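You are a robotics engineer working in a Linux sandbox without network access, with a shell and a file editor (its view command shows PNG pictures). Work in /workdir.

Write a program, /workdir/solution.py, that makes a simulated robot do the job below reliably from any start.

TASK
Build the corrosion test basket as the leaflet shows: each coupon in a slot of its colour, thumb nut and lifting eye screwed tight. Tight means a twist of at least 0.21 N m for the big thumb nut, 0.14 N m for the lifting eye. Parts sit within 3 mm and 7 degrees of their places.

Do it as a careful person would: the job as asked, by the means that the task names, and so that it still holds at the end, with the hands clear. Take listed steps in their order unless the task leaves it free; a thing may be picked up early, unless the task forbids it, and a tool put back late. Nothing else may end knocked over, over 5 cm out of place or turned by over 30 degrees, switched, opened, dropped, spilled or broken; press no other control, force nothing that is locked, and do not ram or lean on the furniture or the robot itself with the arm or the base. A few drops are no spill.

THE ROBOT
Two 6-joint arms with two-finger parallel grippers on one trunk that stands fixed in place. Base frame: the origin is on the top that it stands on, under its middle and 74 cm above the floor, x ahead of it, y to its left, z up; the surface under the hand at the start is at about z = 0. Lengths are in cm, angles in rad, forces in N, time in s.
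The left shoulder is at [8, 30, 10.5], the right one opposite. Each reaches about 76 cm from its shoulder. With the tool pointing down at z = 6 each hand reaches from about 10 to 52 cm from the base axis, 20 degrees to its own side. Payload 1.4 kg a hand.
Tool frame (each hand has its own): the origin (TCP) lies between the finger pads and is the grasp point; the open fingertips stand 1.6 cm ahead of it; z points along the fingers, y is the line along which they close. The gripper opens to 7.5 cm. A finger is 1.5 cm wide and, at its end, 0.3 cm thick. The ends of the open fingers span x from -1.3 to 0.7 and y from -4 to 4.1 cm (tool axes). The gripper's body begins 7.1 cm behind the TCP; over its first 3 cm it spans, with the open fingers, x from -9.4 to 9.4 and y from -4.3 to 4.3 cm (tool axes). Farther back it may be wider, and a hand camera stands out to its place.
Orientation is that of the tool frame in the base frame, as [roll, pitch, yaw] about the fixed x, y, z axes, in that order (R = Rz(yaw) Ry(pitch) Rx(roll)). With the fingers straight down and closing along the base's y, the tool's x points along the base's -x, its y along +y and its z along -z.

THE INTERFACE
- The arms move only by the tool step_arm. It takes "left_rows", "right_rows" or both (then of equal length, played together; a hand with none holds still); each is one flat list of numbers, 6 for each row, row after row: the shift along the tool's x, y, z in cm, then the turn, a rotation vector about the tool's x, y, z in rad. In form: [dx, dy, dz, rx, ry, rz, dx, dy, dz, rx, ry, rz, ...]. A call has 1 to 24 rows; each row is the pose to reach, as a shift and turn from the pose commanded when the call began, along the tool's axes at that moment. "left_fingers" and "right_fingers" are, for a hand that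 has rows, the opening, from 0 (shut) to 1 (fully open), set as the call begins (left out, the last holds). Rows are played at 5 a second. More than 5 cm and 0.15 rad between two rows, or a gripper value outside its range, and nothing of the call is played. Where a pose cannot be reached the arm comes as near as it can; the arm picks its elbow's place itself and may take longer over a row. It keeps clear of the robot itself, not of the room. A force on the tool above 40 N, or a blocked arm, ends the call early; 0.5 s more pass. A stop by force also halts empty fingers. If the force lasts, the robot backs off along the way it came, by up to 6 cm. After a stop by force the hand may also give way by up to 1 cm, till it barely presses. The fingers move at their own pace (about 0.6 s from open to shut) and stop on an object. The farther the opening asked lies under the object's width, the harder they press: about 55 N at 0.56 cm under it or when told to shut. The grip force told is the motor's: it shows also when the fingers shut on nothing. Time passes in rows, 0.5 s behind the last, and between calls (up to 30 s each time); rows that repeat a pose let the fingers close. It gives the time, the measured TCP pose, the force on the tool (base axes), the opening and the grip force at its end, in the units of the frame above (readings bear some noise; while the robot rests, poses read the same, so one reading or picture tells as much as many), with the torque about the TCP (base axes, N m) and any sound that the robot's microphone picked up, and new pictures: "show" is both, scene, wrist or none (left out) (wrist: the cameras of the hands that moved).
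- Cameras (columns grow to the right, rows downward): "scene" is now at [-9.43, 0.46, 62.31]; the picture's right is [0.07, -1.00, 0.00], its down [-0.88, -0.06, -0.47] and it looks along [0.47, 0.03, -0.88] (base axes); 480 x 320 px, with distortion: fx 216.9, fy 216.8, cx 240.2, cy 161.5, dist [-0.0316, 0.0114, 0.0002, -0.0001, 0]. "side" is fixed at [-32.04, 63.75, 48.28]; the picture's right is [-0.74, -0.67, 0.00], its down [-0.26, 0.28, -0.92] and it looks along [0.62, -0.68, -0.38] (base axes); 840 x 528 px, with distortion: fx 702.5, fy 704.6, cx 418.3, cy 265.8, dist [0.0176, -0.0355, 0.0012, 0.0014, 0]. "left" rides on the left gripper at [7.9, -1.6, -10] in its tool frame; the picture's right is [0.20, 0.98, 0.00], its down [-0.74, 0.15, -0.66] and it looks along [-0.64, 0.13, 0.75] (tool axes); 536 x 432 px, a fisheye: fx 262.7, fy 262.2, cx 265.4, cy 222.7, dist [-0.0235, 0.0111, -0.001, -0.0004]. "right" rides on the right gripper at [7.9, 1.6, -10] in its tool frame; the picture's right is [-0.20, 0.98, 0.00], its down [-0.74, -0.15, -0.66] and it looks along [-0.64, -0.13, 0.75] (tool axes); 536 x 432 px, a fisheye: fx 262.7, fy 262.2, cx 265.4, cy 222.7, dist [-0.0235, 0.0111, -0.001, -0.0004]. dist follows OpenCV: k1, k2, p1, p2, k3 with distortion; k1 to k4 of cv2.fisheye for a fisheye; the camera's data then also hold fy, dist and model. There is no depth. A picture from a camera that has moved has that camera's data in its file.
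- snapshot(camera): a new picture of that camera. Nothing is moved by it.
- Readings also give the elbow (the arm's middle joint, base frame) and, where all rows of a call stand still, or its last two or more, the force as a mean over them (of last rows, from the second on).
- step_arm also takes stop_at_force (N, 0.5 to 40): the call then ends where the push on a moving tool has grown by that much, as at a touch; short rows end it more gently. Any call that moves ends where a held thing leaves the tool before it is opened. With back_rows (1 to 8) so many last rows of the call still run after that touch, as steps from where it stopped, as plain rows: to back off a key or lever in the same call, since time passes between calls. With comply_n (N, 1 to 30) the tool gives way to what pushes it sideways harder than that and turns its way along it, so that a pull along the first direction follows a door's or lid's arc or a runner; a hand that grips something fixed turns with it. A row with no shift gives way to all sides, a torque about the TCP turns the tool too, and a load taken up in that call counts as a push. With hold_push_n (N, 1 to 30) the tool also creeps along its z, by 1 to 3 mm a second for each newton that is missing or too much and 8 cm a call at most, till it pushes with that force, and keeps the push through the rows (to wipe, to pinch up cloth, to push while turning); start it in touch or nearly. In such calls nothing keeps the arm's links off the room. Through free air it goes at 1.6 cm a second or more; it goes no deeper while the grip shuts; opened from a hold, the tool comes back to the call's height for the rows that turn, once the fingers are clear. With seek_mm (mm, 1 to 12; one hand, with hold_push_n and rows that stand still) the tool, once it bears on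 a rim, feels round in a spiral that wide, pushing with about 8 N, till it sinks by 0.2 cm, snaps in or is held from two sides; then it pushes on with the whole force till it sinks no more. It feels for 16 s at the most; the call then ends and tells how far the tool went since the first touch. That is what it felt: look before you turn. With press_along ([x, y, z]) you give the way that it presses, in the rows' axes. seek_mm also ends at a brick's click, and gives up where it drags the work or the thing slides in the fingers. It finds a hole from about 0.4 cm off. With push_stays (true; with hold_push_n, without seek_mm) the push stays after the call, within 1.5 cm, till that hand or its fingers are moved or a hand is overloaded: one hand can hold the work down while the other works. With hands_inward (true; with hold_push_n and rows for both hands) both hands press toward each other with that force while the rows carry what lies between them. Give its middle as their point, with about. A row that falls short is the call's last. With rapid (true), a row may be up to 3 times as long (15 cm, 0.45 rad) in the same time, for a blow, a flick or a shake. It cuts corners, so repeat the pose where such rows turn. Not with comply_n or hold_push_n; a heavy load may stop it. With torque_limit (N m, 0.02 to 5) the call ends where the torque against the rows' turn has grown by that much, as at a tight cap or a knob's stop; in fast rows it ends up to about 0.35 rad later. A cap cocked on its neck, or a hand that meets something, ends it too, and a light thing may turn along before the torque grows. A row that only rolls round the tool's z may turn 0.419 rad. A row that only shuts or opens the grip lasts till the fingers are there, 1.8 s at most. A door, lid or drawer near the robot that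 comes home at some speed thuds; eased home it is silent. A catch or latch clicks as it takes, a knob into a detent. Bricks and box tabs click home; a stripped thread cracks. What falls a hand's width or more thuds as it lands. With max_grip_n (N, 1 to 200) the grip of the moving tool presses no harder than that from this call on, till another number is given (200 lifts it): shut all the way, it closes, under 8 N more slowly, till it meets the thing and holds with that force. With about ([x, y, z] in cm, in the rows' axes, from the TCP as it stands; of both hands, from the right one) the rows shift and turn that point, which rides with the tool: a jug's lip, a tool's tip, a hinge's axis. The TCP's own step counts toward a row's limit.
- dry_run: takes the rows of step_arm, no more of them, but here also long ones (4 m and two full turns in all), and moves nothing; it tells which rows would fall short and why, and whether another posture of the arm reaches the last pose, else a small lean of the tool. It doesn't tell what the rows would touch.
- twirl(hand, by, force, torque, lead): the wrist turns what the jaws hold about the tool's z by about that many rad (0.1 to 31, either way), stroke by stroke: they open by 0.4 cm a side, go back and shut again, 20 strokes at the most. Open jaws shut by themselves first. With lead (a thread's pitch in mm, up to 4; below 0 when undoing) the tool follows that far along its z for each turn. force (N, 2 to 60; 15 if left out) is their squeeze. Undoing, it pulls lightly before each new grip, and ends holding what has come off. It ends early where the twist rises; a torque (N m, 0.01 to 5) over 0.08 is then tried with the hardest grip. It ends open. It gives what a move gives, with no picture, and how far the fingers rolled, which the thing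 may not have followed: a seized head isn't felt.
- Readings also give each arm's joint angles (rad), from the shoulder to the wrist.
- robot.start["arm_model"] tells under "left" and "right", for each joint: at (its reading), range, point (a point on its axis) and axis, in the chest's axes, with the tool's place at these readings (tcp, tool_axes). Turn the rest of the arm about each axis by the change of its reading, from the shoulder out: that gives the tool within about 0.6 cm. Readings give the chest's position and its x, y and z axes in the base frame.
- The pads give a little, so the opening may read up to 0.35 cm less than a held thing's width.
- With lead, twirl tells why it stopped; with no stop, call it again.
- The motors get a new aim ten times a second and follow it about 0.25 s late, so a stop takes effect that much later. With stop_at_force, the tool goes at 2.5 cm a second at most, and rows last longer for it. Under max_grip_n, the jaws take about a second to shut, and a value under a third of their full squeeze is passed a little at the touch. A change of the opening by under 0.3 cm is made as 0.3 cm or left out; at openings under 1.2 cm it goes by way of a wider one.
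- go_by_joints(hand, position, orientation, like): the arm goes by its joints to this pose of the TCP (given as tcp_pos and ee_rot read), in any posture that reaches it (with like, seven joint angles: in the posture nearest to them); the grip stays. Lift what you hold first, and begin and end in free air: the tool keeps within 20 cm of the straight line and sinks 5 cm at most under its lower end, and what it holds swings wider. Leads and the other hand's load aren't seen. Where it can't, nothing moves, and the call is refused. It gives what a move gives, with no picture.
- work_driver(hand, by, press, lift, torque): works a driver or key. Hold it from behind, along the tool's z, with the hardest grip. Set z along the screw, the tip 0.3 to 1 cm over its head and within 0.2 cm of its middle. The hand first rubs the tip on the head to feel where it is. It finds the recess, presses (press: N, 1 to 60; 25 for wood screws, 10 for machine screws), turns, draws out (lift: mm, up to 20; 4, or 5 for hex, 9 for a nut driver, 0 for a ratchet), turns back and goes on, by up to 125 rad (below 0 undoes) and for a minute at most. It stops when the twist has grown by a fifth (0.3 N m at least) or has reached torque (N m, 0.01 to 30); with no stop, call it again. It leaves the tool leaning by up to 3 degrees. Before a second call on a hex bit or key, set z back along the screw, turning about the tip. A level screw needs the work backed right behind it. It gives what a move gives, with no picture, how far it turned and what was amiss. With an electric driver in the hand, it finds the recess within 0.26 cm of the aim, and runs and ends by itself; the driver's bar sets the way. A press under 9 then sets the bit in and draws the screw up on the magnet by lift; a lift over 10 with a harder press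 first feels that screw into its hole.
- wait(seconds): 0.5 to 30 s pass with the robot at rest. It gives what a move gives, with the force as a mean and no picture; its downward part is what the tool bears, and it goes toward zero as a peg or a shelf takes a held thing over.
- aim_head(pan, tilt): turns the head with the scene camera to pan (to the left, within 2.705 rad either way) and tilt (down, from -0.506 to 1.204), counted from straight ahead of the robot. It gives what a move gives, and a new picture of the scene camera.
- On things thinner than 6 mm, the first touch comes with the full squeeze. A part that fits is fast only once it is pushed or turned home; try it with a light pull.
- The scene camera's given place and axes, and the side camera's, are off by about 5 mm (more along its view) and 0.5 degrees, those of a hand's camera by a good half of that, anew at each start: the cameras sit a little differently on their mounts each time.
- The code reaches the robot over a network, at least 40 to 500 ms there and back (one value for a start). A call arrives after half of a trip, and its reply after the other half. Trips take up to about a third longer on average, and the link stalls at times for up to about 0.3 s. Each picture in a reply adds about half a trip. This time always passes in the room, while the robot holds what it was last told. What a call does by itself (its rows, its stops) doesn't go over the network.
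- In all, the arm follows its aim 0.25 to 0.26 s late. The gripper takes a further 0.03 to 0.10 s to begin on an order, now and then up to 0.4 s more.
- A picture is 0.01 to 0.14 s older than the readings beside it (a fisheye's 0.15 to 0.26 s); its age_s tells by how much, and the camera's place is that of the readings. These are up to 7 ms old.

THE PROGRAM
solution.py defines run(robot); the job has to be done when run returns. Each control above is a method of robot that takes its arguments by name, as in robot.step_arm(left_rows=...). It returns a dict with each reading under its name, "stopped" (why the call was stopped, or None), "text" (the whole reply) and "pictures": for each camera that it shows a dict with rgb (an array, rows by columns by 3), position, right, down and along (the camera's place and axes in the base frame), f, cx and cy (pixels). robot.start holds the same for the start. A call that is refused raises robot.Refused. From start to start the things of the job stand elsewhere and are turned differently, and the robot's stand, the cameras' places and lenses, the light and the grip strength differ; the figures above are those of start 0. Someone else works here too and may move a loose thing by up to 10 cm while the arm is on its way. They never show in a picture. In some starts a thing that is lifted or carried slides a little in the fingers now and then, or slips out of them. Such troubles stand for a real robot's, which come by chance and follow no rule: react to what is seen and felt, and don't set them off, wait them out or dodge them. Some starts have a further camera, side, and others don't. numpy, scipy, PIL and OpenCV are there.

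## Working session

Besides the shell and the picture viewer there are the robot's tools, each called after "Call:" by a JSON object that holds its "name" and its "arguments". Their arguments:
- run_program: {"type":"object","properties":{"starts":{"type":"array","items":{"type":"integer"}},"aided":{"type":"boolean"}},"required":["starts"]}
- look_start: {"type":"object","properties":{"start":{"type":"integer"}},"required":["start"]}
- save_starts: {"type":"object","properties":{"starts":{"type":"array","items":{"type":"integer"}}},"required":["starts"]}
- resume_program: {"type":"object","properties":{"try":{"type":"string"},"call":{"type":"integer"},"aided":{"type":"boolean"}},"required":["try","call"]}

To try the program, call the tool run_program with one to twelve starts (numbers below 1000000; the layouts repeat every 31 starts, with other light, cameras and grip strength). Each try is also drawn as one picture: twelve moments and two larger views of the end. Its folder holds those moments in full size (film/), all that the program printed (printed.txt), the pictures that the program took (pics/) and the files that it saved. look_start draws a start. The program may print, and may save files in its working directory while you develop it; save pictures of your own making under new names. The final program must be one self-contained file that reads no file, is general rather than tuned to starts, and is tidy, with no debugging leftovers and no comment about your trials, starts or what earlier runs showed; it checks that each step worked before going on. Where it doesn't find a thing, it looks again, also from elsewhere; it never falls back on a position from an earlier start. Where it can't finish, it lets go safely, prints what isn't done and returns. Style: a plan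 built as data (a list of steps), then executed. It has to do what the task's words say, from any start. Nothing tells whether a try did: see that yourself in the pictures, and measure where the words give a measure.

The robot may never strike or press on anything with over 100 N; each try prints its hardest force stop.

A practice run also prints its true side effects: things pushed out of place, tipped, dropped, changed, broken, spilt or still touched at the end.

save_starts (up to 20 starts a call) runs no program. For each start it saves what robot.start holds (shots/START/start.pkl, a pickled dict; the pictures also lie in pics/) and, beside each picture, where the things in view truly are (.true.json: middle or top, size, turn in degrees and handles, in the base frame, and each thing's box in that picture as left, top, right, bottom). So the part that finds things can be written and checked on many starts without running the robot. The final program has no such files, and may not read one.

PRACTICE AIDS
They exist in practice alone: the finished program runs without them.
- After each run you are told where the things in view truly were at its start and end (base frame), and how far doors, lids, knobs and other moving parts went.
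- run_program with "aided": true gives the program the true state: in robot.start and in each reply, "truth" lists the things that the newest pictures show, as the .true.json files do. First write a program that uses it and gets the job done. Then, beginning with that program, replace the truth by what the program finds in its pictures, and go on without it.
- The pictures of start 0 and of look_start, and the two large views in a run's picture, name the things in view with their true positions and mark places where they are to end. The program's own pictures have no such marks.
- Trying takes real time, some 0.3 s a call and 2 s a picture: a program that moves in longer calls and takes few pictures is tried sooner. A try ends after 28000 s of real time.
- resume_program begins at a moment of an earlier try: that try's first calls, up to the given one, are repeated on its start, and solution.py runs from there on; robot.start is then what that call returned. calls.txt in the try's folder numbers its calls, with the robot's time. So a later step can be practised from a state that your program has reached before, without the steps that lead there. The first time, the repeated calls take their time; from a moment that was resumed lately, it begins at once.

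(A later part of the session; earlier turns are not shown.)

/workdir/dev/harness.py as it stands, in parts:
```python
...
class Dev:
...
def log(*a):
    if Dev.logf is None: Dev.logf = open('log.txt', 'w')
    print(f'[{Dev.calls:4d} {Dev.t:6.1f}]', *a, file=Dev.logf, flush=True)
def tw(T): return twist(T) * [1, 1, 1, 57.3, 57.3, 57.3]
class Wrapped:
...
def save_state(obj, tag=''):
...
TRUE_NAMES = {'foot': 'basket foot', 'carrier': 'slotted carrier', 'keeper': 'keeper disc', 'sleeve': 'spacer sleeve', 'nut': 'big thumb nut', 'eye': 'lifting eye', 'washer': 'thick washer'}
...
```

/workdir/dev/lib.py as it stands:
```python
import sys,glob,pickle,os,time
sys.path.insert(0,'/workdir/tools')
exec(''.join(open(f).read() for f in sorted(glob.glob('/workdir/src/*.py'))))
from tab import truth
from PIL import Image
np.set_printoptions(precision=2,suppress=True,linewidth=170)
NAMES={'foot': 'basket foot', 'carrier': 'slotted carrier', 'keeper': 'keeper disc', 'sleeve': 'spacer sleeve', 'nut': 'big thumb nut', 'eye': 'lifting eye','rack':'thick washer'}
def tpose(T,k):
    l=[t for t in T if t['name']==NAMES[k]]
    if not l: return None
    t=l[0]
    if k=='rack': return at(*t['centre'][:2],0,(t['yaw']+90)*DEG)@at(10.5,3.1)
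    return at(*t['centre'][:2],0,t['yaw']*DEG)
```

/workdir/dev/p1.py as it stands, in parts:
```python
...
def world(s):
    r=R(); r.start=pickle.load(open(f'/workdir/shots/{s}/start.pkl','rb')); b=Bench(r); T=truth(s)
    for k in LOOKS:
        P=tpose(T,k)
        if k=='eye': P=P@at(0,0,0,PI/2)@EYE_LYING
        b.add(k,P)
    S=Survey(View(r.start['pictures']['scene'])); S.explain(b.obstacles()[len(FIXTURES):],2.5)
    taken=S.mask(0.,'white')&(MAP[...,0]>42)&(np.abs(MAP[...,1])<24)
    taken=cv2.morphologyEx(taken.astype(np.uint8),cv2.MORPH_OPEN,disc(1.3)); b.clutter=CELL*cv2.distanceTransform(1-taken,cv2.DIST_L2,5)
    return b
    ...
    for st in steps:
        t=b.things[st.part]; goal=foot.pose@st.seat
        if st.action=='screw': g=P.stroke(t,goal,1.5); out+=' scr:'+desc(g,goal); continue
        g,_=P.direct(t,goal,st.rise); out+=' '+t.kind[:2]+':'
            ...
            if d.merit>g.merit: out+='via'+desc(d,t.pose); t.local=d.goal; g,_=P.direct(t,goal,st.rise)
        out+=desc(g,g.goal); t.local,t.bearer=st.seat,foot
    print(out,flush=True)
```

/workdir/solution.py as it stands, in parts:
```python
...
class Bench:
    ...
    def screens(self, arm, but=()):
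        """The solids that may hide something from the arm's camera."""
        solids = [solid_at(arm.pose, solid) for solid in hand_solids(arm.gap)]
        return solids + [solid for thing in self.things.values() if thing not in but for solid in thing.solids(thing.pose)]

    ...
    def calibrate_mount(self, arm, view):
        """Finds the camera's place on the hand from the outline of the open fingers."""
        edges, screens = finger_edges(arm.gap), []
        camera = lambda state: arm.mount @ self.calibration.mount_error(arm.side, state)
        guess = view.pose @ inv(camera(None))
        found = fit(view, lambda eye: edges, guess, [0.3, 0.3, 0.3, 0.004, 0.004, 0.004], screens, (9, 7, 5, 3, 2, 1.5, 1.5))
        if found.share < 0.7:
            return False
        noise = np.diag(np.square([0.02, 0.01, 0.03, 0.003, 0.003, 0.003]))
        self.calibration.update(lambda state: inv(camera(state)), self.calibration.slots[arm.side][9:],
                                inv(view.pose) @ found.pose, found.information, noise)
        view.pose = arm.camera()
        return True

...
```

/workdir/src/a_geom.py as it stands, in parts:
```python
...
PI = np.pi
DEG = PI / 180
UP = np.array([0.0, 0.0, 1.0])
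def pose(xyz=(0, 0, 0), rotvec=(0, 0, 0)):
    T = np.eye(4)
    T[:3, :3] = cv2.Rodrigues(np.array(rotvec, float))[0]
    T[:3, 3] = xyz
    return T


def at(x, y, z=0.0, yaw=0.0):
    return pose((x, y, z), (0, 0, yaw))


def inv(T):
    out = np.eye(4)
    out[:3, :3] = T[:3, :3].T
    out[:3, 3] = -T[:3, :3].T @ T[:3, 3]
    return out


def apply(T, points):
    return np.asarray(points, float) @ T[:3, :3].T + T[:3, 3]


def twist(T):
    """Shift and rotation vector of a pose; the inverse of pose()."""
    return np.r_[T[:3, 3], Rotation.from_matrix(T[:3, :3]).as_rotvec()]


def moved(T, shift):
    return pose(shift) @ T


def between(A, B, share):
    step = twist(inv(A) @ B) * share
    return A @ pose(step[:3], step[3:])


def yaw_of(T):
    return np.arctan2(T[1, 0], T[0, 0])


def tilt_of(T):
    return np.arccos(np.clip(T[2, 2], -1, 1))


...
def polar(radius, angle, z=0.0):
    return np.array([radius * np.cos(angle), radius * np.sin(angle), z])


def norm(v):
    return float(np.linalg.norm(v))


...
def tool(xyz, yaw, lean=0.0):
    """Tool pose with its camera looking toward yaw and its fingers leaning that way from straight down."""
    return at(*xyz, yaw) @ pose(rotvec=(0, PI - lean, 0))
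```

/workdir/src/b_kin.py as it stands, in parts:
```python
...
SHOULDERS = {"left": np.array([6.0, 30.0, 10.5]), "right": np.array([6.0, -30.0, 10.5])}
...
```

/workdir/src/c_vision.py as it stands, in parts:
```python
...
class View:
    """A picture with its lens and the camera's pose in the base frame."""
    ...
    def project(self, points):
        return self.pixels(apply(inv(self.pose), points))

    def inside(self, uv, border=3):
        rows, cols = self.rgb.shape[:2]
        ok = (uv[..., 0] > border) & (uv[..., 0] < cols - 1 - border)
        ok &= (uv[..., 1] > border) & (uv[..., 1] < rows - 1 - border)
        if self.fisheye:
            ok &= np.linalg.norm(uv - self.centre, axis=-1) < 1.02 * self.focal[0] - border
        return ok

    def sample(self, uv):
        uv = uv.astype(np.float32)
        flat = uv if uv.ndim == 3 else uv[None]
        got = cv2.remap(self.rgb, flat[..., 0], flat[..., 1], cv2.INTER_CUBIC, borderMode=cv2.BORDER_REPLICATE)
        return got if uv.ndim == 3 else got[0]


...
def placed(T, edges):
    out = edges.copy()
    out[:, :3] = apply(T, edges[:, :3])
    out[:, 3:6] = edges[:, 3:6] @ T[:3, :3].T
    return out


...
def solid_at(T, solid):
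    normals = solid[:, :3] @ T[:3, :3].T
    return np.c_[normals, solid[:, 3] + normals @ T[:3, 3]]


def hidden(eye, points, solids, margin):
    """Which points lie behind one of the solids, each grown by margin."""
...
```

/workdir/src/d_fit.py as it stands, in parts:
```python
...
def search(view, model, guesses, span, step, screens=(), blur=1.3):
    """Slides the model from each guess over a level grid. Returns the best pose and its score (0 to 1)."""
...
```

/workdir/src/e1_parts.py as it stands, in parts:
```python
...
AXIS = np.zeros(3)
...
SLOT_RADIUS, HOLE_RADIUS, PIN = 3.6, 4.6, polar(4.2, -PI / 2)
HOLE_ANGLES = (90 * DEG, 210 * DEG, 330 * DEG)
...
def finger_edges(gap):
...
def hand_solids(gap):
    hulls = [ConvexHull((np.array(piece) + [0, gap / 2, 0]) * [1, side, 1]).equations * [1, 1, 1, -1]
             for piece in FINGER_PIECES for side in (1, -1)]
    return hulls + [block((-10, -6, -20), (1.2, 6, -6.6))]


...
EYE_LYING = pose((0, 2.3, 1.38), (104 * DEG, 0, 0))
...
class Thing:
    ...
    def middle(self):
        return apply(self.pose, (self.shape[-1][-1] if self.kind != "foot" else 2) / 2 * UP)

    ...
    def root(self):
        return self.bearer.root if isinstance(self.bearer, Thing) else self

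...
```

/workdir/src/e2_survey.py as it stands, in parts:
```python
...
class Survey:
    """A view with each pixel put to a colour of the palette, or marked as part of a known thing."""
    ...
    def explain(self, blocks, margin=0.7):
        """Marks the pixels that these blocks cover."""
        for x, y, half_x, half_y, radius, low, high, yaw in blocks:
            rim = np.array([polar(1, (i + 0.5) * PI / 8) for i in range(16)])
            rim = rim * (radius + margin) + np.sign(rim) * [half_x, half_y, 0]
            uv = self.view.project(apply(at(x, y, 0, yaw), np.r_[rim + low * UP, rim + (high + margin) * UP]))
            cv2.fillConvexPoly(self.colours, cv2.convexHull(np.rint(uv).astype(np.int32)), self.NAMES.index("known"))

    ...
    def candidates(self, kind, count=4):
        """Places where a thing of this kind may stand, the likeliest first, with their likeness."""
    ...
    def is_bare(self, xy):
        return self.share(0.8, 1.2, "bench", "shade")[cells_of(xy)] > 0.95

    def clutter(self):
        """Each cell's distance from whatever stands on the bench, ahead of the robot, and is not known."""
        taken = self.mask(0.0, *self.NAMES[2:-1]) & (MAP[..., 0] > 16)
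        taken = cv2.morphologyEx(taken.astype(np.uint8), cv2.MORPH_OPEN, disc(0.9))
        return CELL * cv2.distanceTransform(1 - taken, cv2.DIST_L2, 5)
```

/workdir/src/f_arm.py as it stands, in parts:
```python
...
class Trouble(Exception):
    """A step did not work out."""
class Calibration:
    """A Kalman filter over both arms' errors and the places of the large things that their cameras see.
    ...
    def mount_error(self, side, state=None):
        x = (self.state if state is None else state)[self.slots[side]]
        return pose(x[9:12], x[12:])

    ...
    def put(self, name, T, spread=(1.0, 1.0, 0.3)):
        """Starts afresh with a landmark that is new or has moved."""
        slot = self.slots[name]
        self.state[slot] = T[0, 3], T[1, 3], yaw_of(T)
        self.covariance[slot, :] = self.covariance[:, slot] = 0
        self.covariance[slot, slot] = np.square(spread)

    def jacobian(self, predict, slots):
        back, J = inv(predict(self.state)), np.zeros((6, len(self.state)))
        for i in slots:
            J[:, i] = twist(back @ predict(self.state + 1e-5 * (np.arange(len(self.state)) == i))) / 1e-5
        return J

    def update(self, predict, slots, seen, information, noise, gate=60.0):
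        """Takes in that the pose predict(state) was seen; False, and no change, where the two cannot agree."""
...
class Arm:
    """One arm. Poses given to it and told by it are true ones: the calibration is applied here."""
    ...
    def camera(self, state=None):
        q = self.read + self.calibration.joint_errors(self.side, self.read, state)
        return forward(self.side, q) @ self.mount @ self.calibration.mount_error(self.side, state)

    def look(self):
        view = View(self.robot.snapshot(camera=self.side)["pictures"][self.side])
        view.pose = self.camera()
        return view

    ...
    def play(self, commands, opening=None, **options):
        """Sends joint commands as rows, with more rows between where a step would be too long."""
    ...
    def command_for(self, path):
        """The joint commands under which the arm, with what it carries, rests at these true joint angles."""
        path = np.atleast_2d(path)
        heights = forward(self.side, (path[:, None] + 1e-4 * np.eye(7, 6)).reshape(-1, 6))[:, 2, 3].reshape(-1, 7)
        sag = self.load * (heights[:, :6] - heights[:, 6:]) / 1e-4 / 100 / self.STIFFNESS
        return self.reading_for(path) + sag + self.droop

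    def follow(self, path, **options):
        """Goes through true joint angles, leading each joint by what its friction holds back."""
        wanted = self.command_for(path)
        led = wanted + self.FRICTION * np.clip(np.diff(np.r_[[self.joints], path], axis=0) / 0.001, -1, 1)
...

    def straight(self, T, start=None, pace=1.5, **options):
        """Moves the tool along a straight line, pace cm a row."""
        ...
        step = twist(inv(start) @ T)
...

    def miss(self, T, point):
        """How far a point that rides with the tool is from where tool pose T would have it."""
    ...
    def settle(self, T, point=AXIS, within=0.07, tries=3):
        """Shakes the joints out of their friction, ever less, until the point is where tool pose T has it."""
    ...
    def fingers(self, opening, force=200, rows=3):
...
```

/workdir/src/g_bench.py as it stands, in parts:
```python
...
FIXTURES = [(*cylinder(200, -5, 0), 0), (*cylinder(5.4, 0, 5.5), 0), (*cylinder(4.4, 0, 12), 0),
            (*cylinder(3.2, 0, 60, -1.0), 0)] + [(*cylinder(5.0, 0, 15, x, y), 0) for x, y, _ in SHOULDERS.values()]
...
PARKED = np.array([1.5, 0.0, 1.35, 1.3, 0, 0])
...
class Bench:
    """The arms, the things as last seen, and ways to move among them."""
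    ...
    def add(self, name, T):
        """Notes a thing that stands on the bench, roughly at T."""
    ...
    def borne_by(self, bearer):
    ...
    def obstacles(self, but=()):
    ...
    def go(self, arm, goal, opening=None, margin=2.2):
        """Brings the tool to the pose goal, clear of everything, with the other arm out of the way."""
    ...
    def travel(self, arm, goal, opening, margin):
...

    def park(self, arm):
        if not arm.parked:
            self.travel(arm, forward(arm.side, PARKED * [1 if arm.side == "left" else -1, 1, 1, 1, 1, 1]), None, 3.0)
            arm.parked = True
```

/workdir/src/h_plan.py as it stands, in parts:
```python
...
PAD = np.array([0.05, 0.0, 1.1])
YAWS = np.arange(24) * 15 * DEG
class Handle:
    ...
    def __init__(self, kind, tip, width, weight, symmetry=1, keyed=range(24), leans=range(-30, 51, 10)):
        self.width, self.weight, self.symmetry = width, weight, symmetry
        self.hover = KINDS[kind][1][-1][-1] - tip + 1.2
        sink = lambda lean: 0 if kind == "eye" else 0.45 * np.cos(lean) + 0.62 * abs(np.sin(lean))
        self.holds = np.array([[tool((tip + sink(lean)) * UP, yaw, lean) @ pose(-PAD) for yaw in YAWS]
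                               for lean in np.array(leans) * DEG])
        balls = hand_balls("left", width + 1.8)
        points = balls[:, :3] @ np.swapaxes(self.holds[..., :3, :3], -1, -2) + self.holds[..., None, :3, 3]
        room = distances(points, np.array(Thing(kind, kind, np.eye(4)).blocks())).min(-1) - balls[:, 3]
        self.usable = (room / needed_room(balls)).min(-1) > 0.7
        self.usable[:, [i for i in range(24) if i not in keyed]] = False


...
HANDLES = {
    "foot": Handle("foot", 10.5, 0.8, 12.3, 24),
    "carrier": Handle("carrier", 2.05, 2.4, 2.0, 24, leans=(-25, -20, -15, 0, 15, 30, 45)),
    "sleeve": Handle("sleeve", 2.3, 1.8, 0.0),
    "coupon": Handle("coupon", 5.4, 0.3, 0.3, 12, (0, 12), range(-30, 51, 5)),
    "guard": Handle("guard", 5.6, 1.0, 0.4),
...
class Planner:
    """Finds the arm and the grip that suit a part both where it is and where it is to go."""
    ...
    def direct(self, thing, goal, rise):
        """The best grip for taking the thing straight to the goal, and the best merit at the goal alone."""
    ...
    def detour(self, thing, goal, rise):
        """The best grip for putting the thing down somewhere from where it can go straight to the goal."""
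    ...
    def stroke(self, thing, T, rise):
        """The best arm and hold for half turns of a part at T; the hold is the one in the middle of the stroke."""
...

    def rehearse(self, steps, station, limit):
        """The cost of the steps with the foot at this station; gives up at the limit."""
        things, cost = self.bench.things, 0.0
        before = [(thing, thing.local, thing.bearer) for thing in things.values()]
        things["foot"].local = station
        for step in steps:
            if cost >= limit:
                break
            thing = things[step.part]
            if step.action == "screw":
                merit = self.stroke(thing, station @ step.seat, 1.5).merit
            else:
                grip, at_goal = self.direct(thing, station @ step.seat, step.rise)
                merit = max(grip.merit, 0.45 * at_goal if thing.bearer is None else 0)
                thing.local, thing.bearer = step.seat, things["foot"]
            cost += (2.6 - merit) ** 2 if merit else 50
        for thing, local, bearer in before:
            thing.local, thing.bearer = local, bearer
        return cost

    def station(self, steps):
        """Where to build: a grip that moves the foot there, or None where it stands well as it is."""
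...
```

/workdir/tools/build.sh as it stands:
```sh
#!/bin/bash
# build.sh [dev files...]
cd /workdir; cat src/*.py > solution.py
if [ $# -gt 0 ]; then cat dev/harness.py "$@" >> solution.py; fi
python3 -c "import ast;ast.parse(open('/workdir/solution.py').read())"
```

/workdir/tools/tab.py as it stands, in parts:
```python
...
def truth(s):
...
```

View /workdir/start0/pics/000_scene.png

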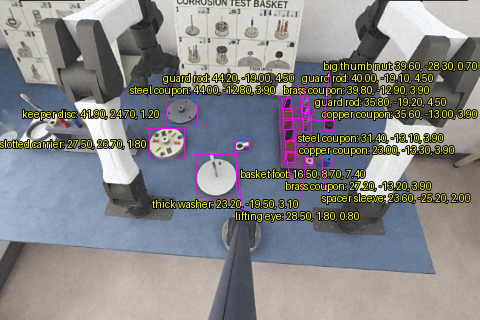

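View /workdir/start0/pics/000_side.png

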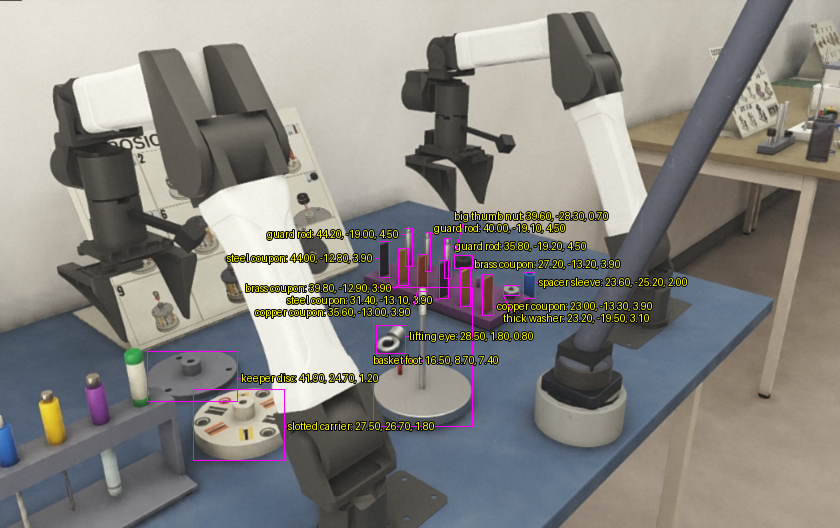

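```bash
cd /workdir && cat > src/i_sight.py <<'EOF'


# ---------------------------------------------------------------- seeing

HEAD_AIMS = [(0.0, 1.1), (0.35, 1.0), (-0.35, 1.0), (0.0, 0.8)]


class Eyes:
    """Finds things in the pictures and keeps the bench's notes up to date."""

    def __init__(self, bench):
        self.bench = bench

    def scene(self):
        survey = Survey(View(self.bench.robot.snapshot(camera="scene")["pictures"]["scene"]))
        survey.explain(FIXTURES[1:3])
        return survey

    def screens(self, arm, but):
        """The solids that may hide something from the arm's camera."""
        others = [thing for thing in self.bench.things.values() if thing not in but]
        return [solid_at(arm.pose, solid) for solid in hand_solids(arm.gap)] \
            + [solid for thing in others for solid in thing.solids(thing.pose)]

    @staticmethod
    def model(frame, shown, members=()):
        """The edges of the shown things in the axes of frame; each of the members may hide them."""
        poses = {thing: inv(frame) @ thing.pose for thing in [*shown, *members]}
        solids = {thing: thing.solids(poses[thing]) for thing in members}

        def edges(eye):
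            rows = []
            for thing in shown:
                own = placed(poses[thing], thing.edges(apply(inv(poses[thing]), eye)))
                others = [solid for other in members if other is not thing for solid in solids[other]]
                rows.append(own[~hidden(eye, own[:, :3] + 0.12 * UP, others, 0.08)])
            return np.concatenate(rows)
        return edges

    def find_mount(self, arm, view):
        """Finds the camera's place on the hand from the outline of the open fingers."""
        calibration, edges = self.bench.calibration, finger_edges(arm.gap)
        predict = lambda state: inv(arm.mount @ calibration.mount_error(arm.side, state))
        found = fit(view, lambda eye: edges, view.pose @ predict(None), [0.3] * 3 + [0.004] * 3, (), (9, 7, 5, 3, 2, 1.5, 1.5))
        noise = np.diag(np.square([0.02, 0.01, 0.03, 0.003, 0.003, 0.003]))
        return found.share > 0.7 and calibration.update(predict, calibration.slots[arm.side][9:],
                                                        inv(view.pose) @ found.pose, found.information, noise)

    def sight(self, arm, view, thing):
        """Fits a landmark with what it bears, and lets the calibration learn from it."""
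        calibration, name, family = self.bench.calibration, thing.name, self.bench.family(thing)
        shown = [member for member in family if name == "rack" or member.kind in Calibration.LANDMARKS]
        model, screens = self.model(thing.pose, shown, family), self.screens(arm, family)
        predict = lambda state: inv(arm.camera(state)) @ calibration.landmark(name, state)
        slots = np.r_[calibration.slots[arm.side], calibration.slots[name]]
        J = calibration.jacobian(predict, slots)
        spread = np.sqrt(np.diag(J @ calibration.covariance @ J.T + 4 * calibration.PLAY))
        heights = (0.0,) if spread[2] < 0.3 else np.arange(-2, 3) * spread[2]
        guesses, span = [calibration.landmark(name) @ at(0, 0, z) for z in heights], max(2.5 * spread[:2].max(), 0.8)
        loose, step = np.maximum(spread, [0.5, 0.5, 0, 0, 0, 0.05]), max(0.12, span / 18)
        reaches = (3, 2, 1.5, 1.5) if spread[3:].max() < 0.012 else (8, 6, 5, 4, 3, 2, 1.5, 1.5)
        if not thing.sighted and name == "rack":
            guesses = [guess @ at(0, 0, 0, yaw * DEG + half) for guess in guesses for yaw in (-4, 0, 4) for half in (0, PI)]
        elif not thing.sighted:
            def round_edges(eye):
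                edges = model(eye)
                return edges[np.abs(np.linalg.norm(edges[:, :2], axis=1) - 3.5) > 2.05]
            rough = fit(view, round_edges, search(view, round_edges, guesses, span, step, screens)[0], loose, screens, reaches)
            guesses, span = [rough.pose @ at(0, 0, 0, yaw) for yaw in np.arange(0, 360, 2.5) * DEG], 0.0
        found = fit(view, model, search(view, model, guesses, span, step, screens)[0], loose, screens, reaches)
        if found.share < 0.6 or found.count < 30 or (not thing.sighted and found.information[5, 5] < 1e4):
            return False
        seen = inv(view.pose) @ found.pose
        if not (thing.sighted and calibration.update(predict, slots, seen, found.information, calibration.PLAY)):
            calibration.put(name, found.pose, (2.0, 2.0, 0.3))
            if not calibration.update(predict, slots, seen, found.information, calibration.PLAY):
                return False
        for landmark in self.bench.borne_by(None):
            if landmark.name in Calibration.LANDMARKS:
                landmark.local = calibration.landmark(landmark.name)
        view.pose = arm.camera()
        thing.local, thing.sighted = view.pose @ seen, True
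        return True

    def spot(self, arm, view, thing):
        """Fits a small part on the bench."""
        frame, screens, lying = at(*thing.middle[:2]), self.screens(arm, [thing]), tilt_of(thing.pose) > 0.3
        model = self.model(frame, [thing])
        yaws = np.arange(0, 360, 12) * DEG if lying and not thing.sighted else (0.0,)
        guess = search(view, model, [frame @ at(0, 0, 0, yaw) for yaw in yaws], 1.2 if thing.sighted else 3.0, 0.15, screens)[0]
        found = fit(view, model, guess, [1, 1, 0.12, 0.01, 0.01, 0.2 if lying else 0.01], screens)
        if found.share < 0.6 or found.count < 15:
            return False
        thing.local, thing.sighted = found.pose @ inv(frame) @ thing.pose, True
        return True

    def refine(self, arm, view, thing, frame, spread, reaches=(3, 2, 1.5, 1.5)):
        """Fits a thing on its bearer, where it may lie off by spread along and about the axes of frame."""
        found = fit(view, self.model(frame, [thing]), frame, spread, self.screens(arm, [thing]), reaches)
        if found.share < 0.6 or found.count < 8:
            return False
        thing.local = inv(thing.bearer.pose) @ found.pose @ inv(frame) @ thing.pose
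        return True

    def see(self, arm, view, thing):
        """Fits a thing wherever it is noted to be; False if it is not there."""
        if thing.bearer is arm:
            return self.refine(arm, view, thing, arm.pose, [0.25, 0.06, 0.15, 0.015, 0.04, 0.015], (6, 4, 3, 2, 1.5, 1.5))
        if thing.bearer is not None:
            return self.see(arm, view, thing.root) and self.refine(arm, view, thing, thing.pose, [0.08, 0.08, 0.05, 0.02, 0.02, 0.01])
        return self.sight(arm, view, thing) if thing.name in Calibration.LANDMARKS else self.spot(arm, view, thing)

    def colour(self, arm, view, thing, points):
        """The redness and greenness of those of these points on a thing that are in sight."""
        points = apply(thing.pose, points)
        uv = view.project(points)
        clear = view.inside(uv) & ~hidden(view.pose[:3, 3], points, self.screens(arm, [thing]), 0.1)
        if clear.sum() < 3:
            return None
        red, green, blue = np.log(np.maximum(np.median(view.sample(uv[clear]), 0), 0) + 4)
        return np.array([red - blue, green - blue])
EOF
cat > src/j_skills.py <<'EOF'


# ---------------------------------------------------------------- handling the parts

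PECKS = [np.zeros(3)] * 2 + [polar(radius, i * 2 * PI / count + radius) for radius, count in ((0.17, 6), (0.33, 8))
                             for i in range(count)]
WIGGLES = np.array([0, 2, -2, 4, -4, 6, -6, 9, -9]) * DEG


class Builder:
    """Carries out the steps of the plan."""

    def __init__(self, robot):
        self.robot, self.bench = robot, Bench(robot)
        self.eyes, self.planner = Eyes(self.bench), Planner(self.bench)
        self.things, self.arms = self.bench.things, list(self.bench.arms.values())
        self.plan = []

    # ------------------------------------------------------------ finding things

    def begin(self):
        """Calibrates the hand cameras, finds everything and has a close look at it."""
        for arm in self.arms:
            if not self.eyes.find_mount(arm, View(self.robot.start["pictures"][arm.side])):
                self.eyes.find_mount(arm, arm.look())
            arm.follow(np.linspace(arm.joints, PARKED * [0, 1, 1, 1, 1, 1], 6)[1:])
            self.bench.park(arm)
        self.survey(list(LOOKS))
        for name in ("keeper", "carrier", "foot", "rack", "sleeve", "nut", "eye"):
            self.locate(self.things[name])

    def survey(self, names, avoid=()):
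        """Finds these things roughly, by their colours in the head camera's picture."""
        for arm in self.arms:
            self.bench.park(arm)
        missing = list(names)
        for pan, tilt in HEAD_AIMS:
            self.robot.aim_head(pan=pan, tilt=tilt)
            survey = self.eyes.scene()
            others = [thing for thing in self.things.values() if thing.root.name not in missing]
            survey.explain([row for thing in others for row in thing.blocks()])
            for name in list(missing):
                places = [T for T, likeness in survey.candidates(name)
                          if likeness > 0.25 and all(norm(T[:2, 3] - place) > 2 for place in avoid)]
                if places:
                    thing = self.bench.add(name, places[0] @ EYE_LYING if name == "eye" else places[0])
                    survey.explain([row for member in self.bench.family(thing) for row in member.blocks()])
                    missing.remove(name)
            if not missing:
                if len(names) == len(LOOKS):
                    self.bench.clutter = survey.clutter()
                return
        raise Trouble("cannot find the " + ", ".join(missing))

    def look_at(self, thing, arms, tries=2):
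        """Looks at a thing from above, and from elsewhere if it is not seen. Returns the arm and its view, or None."""
        for arm, T in self.planner.viewpoints(thing, arms)[:tries]:
            self.bench.go(arm, T, None if self.bench.borne_by(arm) else Arm.OPEN)
            view = arm.look()
            if self.eyes.see(arm, view, thing):
                return arm, view
            if self.eyes.scene().is_bare(thing.middle):
                break
        return None

    def locate(self, thing):
        """Has a close look at a thing on the bench, and searches for it if it is not where it was."""
        wrong = []
        for attempt in range(3):
            if self.look_at(thing, self.arms):
                return
            wrong += [thing.middle[:2]] * (attempt > 0)
            self.survey([thing.name], wrong)
        raise Trouble(f"cannot make out the {thing.name}")

    def review(self):
        """Finds again whatever has left its place on the bench."""
        scene = self.eyes.scene()
        gone = [thing for thing in self.bench.borne_by(None) if scene.is_bare(thing.middle)]
        if gone:
            self.survey([thing.name for thing in gone])
        for thing in gone:
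            self.locate(thing)

    # ------------------------------------------------------------ taking and leaving

    def pick(self, thing, grip):
        """Takes hold of a thing and lifts it. False if it turns out to stand elsewhere than the grip was meant for."""
        arm, handle, planned = grip.arm, HANDLES[thing.kind], thing.pose
        rise = 3.0 if tilt_of(planned) > 0.3 else handle.hover
        self.bench.go(arm, moved(planned @ grip.hold, rise * UP), handle.width + 1.8)
        if not self.eyes.see(arm, arm.look(), thing):
            self.locate(thing.root)
            return False
        change = twist(inv(planned) @ thing.pose)
        if norm(change[:3]) > 1.2 or norm(change[3:]) > 0.2:
            return False
        T = thing.pose @ grip.hold
        arm.straight(T, moved(T, rise * UP), pace=0.8)
        arm.settle(T, PAD, 0.1, 2)
        arm.fingers(0, handle.squeeze, 5)
        if abs(arm.gap - handle.width + 0.15) > 0.3 or arm.gap < 0.06:
            arm.fingers(handle.width + 1.8)
            arm.straight(moved(T, rise * UP))
            raise Trouble(f"the fingers missed the {thing.name}")
        off = twist(inv(arm.pose) @ thing.pose @ grip.hold) * [1, 0, 1, 0, 1, 0]
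        thing.local, thing.bearer = pose(off[:3], off[3:]) @ inv(grip.hold), arm
        arm.load = handle.weight
        arm.straight(moved(arm.pose, 3.0 * UP), pace=0.7)
        return True

    def let_go(self, arm, thing, bearer):
        """Opens the fingers where the thing rests and backs away."""
        handle, rest, T = HANDLES[thing.kind], thing.pose, arm.pose
        arm.load = 0.0
        arm.play([arm.command_for(arm.joints)[0]] * 2)
        arm.fingers(handle.width + 0.9, rows=2)
        thing.local, thing.bearer = rest if bearer is None else inv(bearer.pose) @ rest, bearer
        self.bench.withdraw(arm, T, handle.hover)

    def set_down(self, arm, thing, goal):
        """Stands what the hand holds on the bench."""
        self.bench.go(arm, moved(goal, 3.0 * UP) @ inv(thing.local))
        if not self.eyes.see(arm, arm.look(), thing):
            raise Trouble(f"the {thing.name} is not in the hand as it was")
        T = goal @ inv(thing.local)
        arm.straight(moved(T, -0.25 * UP), moved(T, 3.0 * UP), pace=0.5)
        self.let_go(arm, thing, None)
        self.bench.add(thing.name, moved(goal, (thing.middle - apply(goal @ inv(thing.pose), thing.middle)) * [1, 1, 0]))
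        self.locate(thing)

    def fetch(self, step):
        """Takes the step's part in a grip that suits its place, after putting it down more handily if need be."""
        thing = self.things[step.part]
        for _ in range(6):
            goal = self.things[step.on].pose @ step.seat
            grip = direct = self.planner.direct(thing, goal, step.depth + 0.8)[0]
            if direct.merit < 1.2 and thing.bearer is None:
                grip = max(direct, self.planner.detour(thing, goal, step.depth + 0.8), key=lambda grip: grip.merit)
            if not grip.merit:
                raise Trouble(f"no grip suits the {thing.name}")
            if self.pick(thing, grip):
                if grip is direct:
                    return grip.arm, inv(goal) @ grip.goal
                self.set_down(grip.arm, thing, grip.goal)
        raise Trouble(f"cannot get hold of the {thing.name}")

    # ------------------------------------------------------------ putting together

    def take_aim(self, arm, step, seat):
        """Sees the held part and its place in one picture."""
        thing, base = self.things[step.part], self.things[step.on]
        for T in self.planner.aiming_poses(arm, thing, base.pose @ seat @ at(0, 0, step.depth))[:3]:
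            self.bench.go(arm, T)
            view = arm.look()
            if not self.eyes.see(arm, view, thing):
                raise Trouble(f"the {thing.name} is not in the hand as it was")
            if self.eyes.see(arm, view, base):
                return
        raise Trouble(f"the {base.name} is not where it was")

    def push_to(self, arm, thing, seat, height, pace):
        """Lowers the held part along the upright of its seat; returns by how much it stays above that height."""
        now = apply(inv(seat), thing.pose[:3, 3])[2]
        arm.straight(seat @ at(0, 0, height) @ inv(thing.local), seat @ at(0, 0, now) @ inv(thing.local), pace)
        return apply(inv(seat), thing.pose[:3, 3])[2] - height

    def enter(self, arm, thing, seat, height):
        """Holds the part just above the height at which it meets its guide, and tries whether it goes in."""
        T = seat @ at(0, 0, height + 0.35) @ inv(thing.local)
        arm.straight(T, pace=1.0)
        arm.settle(T, thing.local[:3, 3], 0.05)
        return self.push_to(arm, thing, seat, height - min(1.0, height + 0.2), 0.25) < 0.5

    def insert(self, arm, step, seat):
        thing, base = self.things[step.part], self.things[step.on]
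        for attempt, peck in enumerate(PECKS):
            if attempt < 2:
                self.take_aim(arm, step, seat)
                self.bench.approach(arm, base.pose @ seat @ at(0, 0, step.depth + 1.0) @ inv(thing.local))
            goal = moved(base.pose @ seat, peck)
            if self.enter(arm, thing, goal, step.depth):
                break
            self.push_to(arm, thing, goal, step.depth + 0.8, 0.6)
        else:
            raise Trouble(f"the {thing.name} does not go into its place")
        for height in np.arange(step.depth - 3.5, step.catch + 0.9, -2.5):
            if self.push_to(arm, thing, goal, height, 0.8) > 1.0:
                raise Trouble(f"the {thing.name} sticks on the rod")
        if step.catch:
            goal = next((goal @ at(0, 0, 0, yaw) for yaw in WIGGLES
                         if self.enter(arm, thing, goal @ at(0, 0, 0, yaw), step.catch)), goal)
        if self.push_to(arm, thing, goal, -0.45, 0.5) > 0.75:
            raise Trouble(f"the {thing.name} does not go home")

    def fit(self, step):
        thing, base = self.things[step.part], self.things[step.on]
        self.review()
        arm, turn = self.fetch(step)
        self.insert(arm, step, step.seat @ turn)
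        self.let_go(arm, thing, base)
        thing.local = step.seat @ turn
        if not self.eyes.see(arm, arm.look(), thing):
            raise Trouble(f"the {thing.name} is not seen in its place")

    def stand(self, step):
        """Stands the foot where both hands can work on it."""
        foot = self.things[step.part]
        for _ in range(3):
            self.review()
            grip = self.planner.station(self.plan[1:])[0]
            if grip is None:
                return
            if self.pick(foot, grip):
                return self.set_down(grip.arm, foot, grip.goal)
        raise Trouble("cannot get hold of the foot")
EOF
python3 - <<'EOF'
import re
p='/workdir/src/h_plan.py'; s=open(p).read()
s=s.replace("""        self.width, self.weight, self.symmetry = width, weight, symmetry
""","""        self.width, self.weight, self.symmetry = width, weight, symmetry
        self.squeeze = 60 if weight > 1.5 else 35
""")
s=s.replace("""            if step.action == "screw":
                merit = self.stroke(thing, station @ step.seat, 1.5).merit
            else:
                grip, at_goal = self.direct(thing, station @ step.seat, step.rise)
                merit = max(grip.merit, 0.45 * at_goal if thing.bearer is None else 0)
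                thing.local, thing.bearer = step.seat, things["foot"]
""","""            goal = things[step.on].pose @ step.seat
            if step.action == "screw":
                merit = self.stroke(thing, goal, step.depth + 0.2).merit
            else:
                grip, at_goal = self.direct(thing, goal, step.depth + 0.8)
                merit = grip.merit
                if merit < 0.45 * at_goal and thing.bearer is None:
                    at_rest = max(self.at_rest(arm, thing, thing.pose).max() for arm in self.bench.arms.values())
                    merit = max(merit, 0.45 * min(at_rest, at_goal))
                thing.local, thing.bearer = step.seat, things[step.on]
""")
s=s.replace("""    def rehearse(self""","""    def viewpoints(self, thing, arms):
        \"\"\"Arms and tool poses for a clear look at a thing, the best first and each well apart from the others.\"\"\"
        bench, target, options = self.bench, thing.middle, []
        solids = [solid for other in bench.things.values() if other.root is not thing.root for solid in other.solids(other.pose)]
        marks = np.r_[[target], apply(thing.pose, [PIN + 2 * UP] * (thing.kind == "foot" and thing.sighted)).reshape(-1, 3)] \\
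            if thing.kind == "foot" and thing.sighted else np.array([target])
        back = {"rack": 17, "foot": 15, "carrier": 11, "keeper": 11}.get(thing.kind, 8) + 4 * (not thing.sighted)
        for arm in arms:
            heading = np.arctan2(*(target - SHOULDERS[arm.side])[1::-1])
            choices = np.array([(yaw, lean) for yaw in range(-90, 91, 15) for lean in range(0, 61, 10)]) * DEG
            tools = np.array([tool(target, heading + yaw, lean) @ at(0, 0, -back) for yaw, lean in choices])
            slack = arm.slack(tools)
            room = bench.room(tools, bench.balls(arm, Arm.OPEN), bench.obstacles()).min(1)
            merit = (np.minimum(slack / 0.3, 1) + np.minimum(room / 4, 1) - 0.2 * np.abs(choices[:, 0])
                     - np.abs(choices[:, 1] - 0.35) - 0.02 * norm(target - SHOULDERS[arm.side]) - 0.1 * arm.parked)
            options += [(merit[i], arm, tools[i]) for i in np.flatnonzero((slack > 0.08) & (room > 2.3))
                        if not hidden((tools[i] @ arm.mount)[:3, 3], marks, solids, 1.0).any()]
        chosen = []
        for _, arm, T in sorted(options, key=lambda option: -option[0]):
            if all(norm((T @ arm.mount - S @ other.mount)[:3, 3]) > 9 for other, S in chosen):
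                chosen.append((arm, T))
        return chosen

    def aiming_poses(self, arm, thing, entry):
        \"\"\"Tool poses near the part's entry from which the camera sees past what the hand holds, the best first.\"\"\"
        bench, options = self.bench, []
        aside = 7.5 if thing.shape[0][4] > 3 else 2.5
        shifts = [polar(aside, yaw, rise) for yaw in YAWS for rise in (1.6, 3.0)] + [1.6 * UP] * (aside < 3)
        tools = np.array([moved(entry, shift) @ inv(thing.local) for shift in shifts])
        room = bench.room(tools, bench.balls(arm, arm.gap), bench.obstacles()).min(1)
        foot, marks = bench.things["foot"], [polar(5.6, yaw, 1.2) for yaw in YAWS[::2]] + [z * UP for z in (6, 9, 12, 14.5)]
        marks = np.r_[apply(foot.pose, marks), [entry[:3, 3]] * 8]
        for T, shift, slack, free in zip(tools, shifts, arm.slack(tools), room):
            if slack > 0.03 and free > 0.3:
                solids = [solid_at(T, solid) for solid in hand_solids(arm.gap)] + thing.solids(T @ thing.local)
                clear = 1 - hidden((T @ arm.mount)[:3, 3], marks, solids, 0.2).mean()
                options.append((3 * clear + min(slack / 0.2, 1) + min(free, 1) - 0.25 * norm(shift), T))
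        return [T for _, T in sorted(options, key=lambda option: -option[0])][::3]

    def rehearse(self""")
s=s.replace("""        marks = np.r_[[target], apply(thing.pose, [PIN + 2 * UP] * (thing.kind == "foot" and thing.sighted)).reshape(-1, 3)] \\
            if thing.kind == "foot" and thing.sighted else np.array([target])
""","")
s=s.replace("hidden((tools[i] @ arm.mount)[:3, 3], marks, solids, 1.0).any()","hidden((tools[i] @ arm.mount)[:3, 3], target[None], solids, 1.0)[0]")
open(p,'w').write(s)
p='/workdir/src/g_bench.py'; s=open(p).read()
s=s.replace("""    def park(self""","""    def approach(self, arm, goal):
        \"\"\"A short move, in a straight line if nothing is in the way.\"\"\"
        start = arm.pose
        poses = np.array([between(start, goal, share) for share in np.linspace(0, 1, 12)])
        if arm.slack(poses).min() > 0 and self.room(poses, self.balls(arm, arm.gap), self.obstacles()).min() > 0.1:
            if norm(goal[:3, 3] - start[:3, 3]) > 1.5:
                arm.straight(goal)
        else:
            self.travel(arm, goal, None, 1.0)

    def withdraw(self, arm, T, rise):
        \"\"\"Takes the open fingers off what they held at the tool pose T: upward, or backward where there is more room.\"\"\"
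        balls, blocks, options = self.balls(arm, arm.gap), self.obstacles(), []
        for way in (UP, UP - T[:3, 2], -T[:3, 2], -T[:3, 2] * [1, 1, 0] + 0.01 * UP):
            poses = np.array([moved(T, way / norm(way) * far) for far in np.linspace(0.3, rise, 8)])
            poses = poses[np.cumprod(arm.slack(poses) > 0) > 0]
            if len(poses):
                room = self.room(poses, balls, blocks).min(1)
                options.append((min(room.min(), 0.25) * 10 + min(room[-1], 1.0) + len(poses) / 8 - 0.05 * len(options), poses[-1]))
        if options:
            arm.straight(max(options, key=lambda option: option[0])[1], T, pace=0.8)

    def park(self""")
open(p,'w').write(s)
EOF
cat > src/k_job.py <<'EOF'


# ---------------------------------------------------------------- the plan

class Step:
    """One line of the leaflet. seat is the part's place on the part that it goes on.

    It meets its guide at depth above the seat, and a pin or the rods' tips at catch above it."""

    def __init__(self, action, part, on=None, seat=None, depth=0.0, catch=0.0, torque=None):
        self.action, self.part, self.on, self.seat = action, part, on, seat
        self.depth, self.catch, self.torque = depth, catch, torque


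def make_plan(coupon_for_slot):
    return [
        Step("stand", "foot"),
        Step("fit", "carrier", "foot", at(0, 0, 1.2), depth=13.6, catch=1.5),
        Step("fit", "sleeve", "foot", at(0, 0, 4.8), depth=10.0),
        *[Step("fit", coupon, "carrier", at(*polar(SLOT_RADIUS, i * PI / 3, 0.4), i * PI / 3), depth=1.4)
          for i, coupon in enumerate(coupon_for_slot)],
        *[Step("fit", f"guard rod {i + 1}", "carrier", at(*polar(HOLE_RADIUS, angle, 0.4)), depth=1.4)
          for i, angle in enumerate(HOLE_ANGLES)],
        Step("fit", "keeper", "foot", at(0, 0, 8.8, 0), depth=6.0, catch=0.9),
        Step("fit", "washer", "foot", at(0, 0, 11.2), depth=3.6),
        Step("fit", "nut", "foot", at(0, 0, 12.85), depth=1.95),
        Step("screw", "nut", "foot", at(0, 0, 11.7), depth=1.15, torque=0.21),
        Step("fit", "eye", "foot", at(0, 0, 14.0), depth=0.8),
        Step("screw", "eye", "foot", at(0, 0, 13.0), depth=1.0, torque=0.14),
    ]
EOF
cat > dev/trace.py <<'EOF'

# ---- tracing
def _desc(x):
    if isinstance(x, Thing): return x.name
    if isinstance(x, Arm): return x.side
    if isinstance(x, Step): return f'<{x.action} {x.part}>'
    if isinstance(x, Grip): return f'grip({x.merit:.1f} {x.arm.side if x.arm else None})'
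    if isinstance(x, np.ndarray): return str(x[:3, 3]) if x.shape == (4, 4) else str(x) if x.size < 8 else '..'
    if isinstance(x, (list, tuple)): return '[' + ','.join(_desc(y) for y in x[:4]) + ']'
    if isinstance(x, float): return f'{x:.2f}'
    if isinstance(x, (View, Survey)): return ''
    return str(x)
Dev.depth = 0
def _trace(cls, name, after=None, enter=True):
    f = getattr(cls, name)
    def g(self, *a, **k):
        if enter: log('.' * Dev.depth + name, *[_desc(x) for x in a])
        Dev.depth += 1
        try: r = f(self, *a, **k)
        finally: Dev.depth -= 1
        if after: log('.' * Dev.depth + '=' + name, _desc(r), after(self, *a))
        return r
    setattr(cls, name, g)
def nearest_truth(thing):
    names = [TRUE_NAMES[thing.kind]] if thing.kind in TRUE_NAMES else ['guard rod'] if thing.kind == 'guard' else [c + ' coupon' for c in ('copper', 'brass', 'steel')] if thing.kind == 'coupon' else []
    l = [t for n in names for t in Dev.truth.get(n, [])]
    return min(l, key=lambda t: norm(np.array(t['centre']) - thing.middle)) if l else None
def where(thing):
    T = thing.pose; s = f'{thing.name} est {T[:3, 3]} yaw {yaw_of(T) / DEG:.1f} tilt {tilt_of(T) / DEG:.1f}'
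    if isinstance(thing.bearer, Arm): s += f' inhand {thing.local[:3, 3]}'
    elif thing.bearer: s += f' local {tw(thing.local)}'
    t = nearest_truth(thing)
    if t: s += f" TRUE {t['centre']} z0 {t['foot_top_z'][0]} yaw {t['yaw']} tilt {t['tilt']}"
    return s
def armline(arm):
    T = arm.pose
    return f'tcp {T[:3, 3]} lean {180 - tilt_of(T) / DEG:.0f} gap {arm.gap} F {arm.force} lag {np.round((arm.aim - arm.read) * 1000).astype(int)}'
for _n in ('survey', 'look_at', 'locate', 'review', 'fetch', 'take_aim', 'insert', 'set_down', 'fit', 'stand'): _trace(Builder, _n)
_trace(Builder, 'pick', lambda s, t, g: armline(g.arm))
_trace(Builder, 'let_go', lambda s, arm, t, b: armline(arm))
_trace(Builder, 'push_to', lambda s, arm, t, seat, h, p: f'to {h:.2f} rel {tw(inv(seat) @ t.pose)} F {arm.force}', False)
_trace(Eyes, 'see', lambda s, arm, v, t: arm.side + ' ' + where(t), False)
_trace(Arm, 'settle', lambda s, T, p=AXIS, *a: f'miss {s.miss(T, p)} rot {tw(inv(T) @ s.pose)[3:]} droop {np.round(s.droop * 1000).astype(int)}', False)
_trace(Arm, 'fingers', lambda s, *a: armline(s), False)
_trace(Bench, 'route', lambda s, arm, goal, *a: f'{arm.side} to {goal[:3, 3]} lean {180 - tilt_of(goal) / DEG:.0f}', False)
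_trace(Planner, 'station', lambda s, *a: '', False)
EOF
cat > dev/r1.py <<'EOF'
def run(robot):
    robot = Wrapped(robot); b = Builder(robot)
    try:
        b.begin()
        b.plan = make_plan([f'coupon {i + 1}' for i in range(6)])
        for step in b.plan[:4]:
            save_state(b, step.part)
            getattr(b, step.action)(step)
        save_state(b, 'end')
    except Exception as e: log(traceback.format_exc()); print('FAIL', repr(e))
    print('t', Dev.t, 'calls', Dev.calls)
EOF
sed -i 's/st.rise/st.depth+.8/g; s/goal=foot.pose@st.seat/goal=b.things[st.on].pose@st.seat/; s/t.local,t.bearer=st.seat,foot/t.local,t.bearer=st.seat,b.things[st.on]/; s/P.stroke(t,goal,1.5)/P.stroke(t,goal,st.depth+.2)/' dev/p1.py
tools/build.sh dev/trace.py dev/r1.py && python3 dev/p1.py 0 3 7 20; cat shots/0/pics/*scene*.true.json | head -c 900
```

```text
0 t1 cost 4.1 [16.5  8.7] -> [18.   4.5] l2.4(20)  ca:l2.0(-25) sl:r2.3(-30) co:r2.5(10) co:r2.5(10) co:r2.6(0) co:r2.3(35) co:r2.3(35) co:r2.5(0) gu:r2.6(0) gu:r2.3(30) gu:r2.5(10) ke:l2.4(20) wa:l2.4(20) nu:r2.4(20) scr:l2.1(0) ey:vial1.9(-6)r1.9(90) scr:l1.8(0)
3 t2 cost 2.5 [25.1 -2. ] -> [16.5 -4.5] l2.4(20)  ca:l2.0(-25) sl:r2.2(30) co:r2.6(5) co:r2.6(0) co:r2.5(5) co:r2.3(35) co:r2.3(35) co:r2.6(0) gu:r2.6(0) gu:r2.5(-10) gu:r2.6(0) ke:l2.4(20) wa:r2.5(10) nu:r2.4(10) scr:r2.1(0) ey:r1.6(90) scr:r1.9(0)
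7 t2 cost 2.6 [25.  2.] -> [15. -3.] r2.4(20)  ca:l2.1(-25) sl:l2.3(30) co:l2.4(10) co:r2.3(35) co:r2.6(0) co:r2.6(0) co:r2.5(10) co:r2.0(15) gu:r2.6(0) gu:r2.6(0) gu:r2.3(30) ke:l2.4(20) wa:r2.5(10) nu:l2.4(20) scr:r2.1(0) ey:l1.8(90) scr:r1.8(0)
20 t2 cost 4.6 [36.7 15.1] -> [21.  13.5] l2.4(20)  ca:l2.0(-25) sl:r2.3(30) co:l2.3(35) co:l2.3(35) co:l2.5(10) co:l2.5(10) co:l2.2(15) co:l2.1(15) gu:r2.4(-20) gu:r2.5(-10) gu:l2.3(30) ke:l2.4(20) wa:l2.4(10) nu:l2.4(20) scr:l2.1(0) ey:vial1.9(-6)r1.9(90) scr:l1.9(0)
{"time_s": 0.0, "things": [{"name": "basket foot", "centre": [16.5, 8.7, 7.4], "size": [12.0, 12.0, 14.8], "yaw": 83.0, "tilt": 0, "foot_top_z": [0.0, 14.8], "box": [196, 154, 236, 197]}, {"name": "slotted carrier", "centre": [27.5, 26.7, 1.8], "size": [11.2, 11.2, 3.6], "yaw": 87.0, "tilt": 0, "foot_top_z": [0.0, 3.6], "box": [149, 128, 184, 159]}, {"name": "keeper disc", "centre": [41.9, 24.7, 1.2], "size": [11.2, 11.2, 2.4], "yaw": -100.0, "tilt": 0, "foot_top_z": [0.0, 2.4], "box": [166, 99, 197, 125]}, {"name": "copper coupon", "centre": [23.0, -13.3, 3.9], "size": [2.0, 0.3, 7.0], "yaw": -89.0, "tilt": 0, "foot_top_z": [0.4, 7.4], "box": [285, 152, 295, 162]}, {"name": "brass coupon", "centre": [39.8, -12.9, 3.9], "size": [2.0, 0.3, 7.0], "yaw": -89.0, "tilt": 0, "foot_top_z": [0.4, 7.4], "box": [283, 108, 292, 120]}, {"name": "steel coupon", "centre": [31.4, -13.1, 3.9], "size": [
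```

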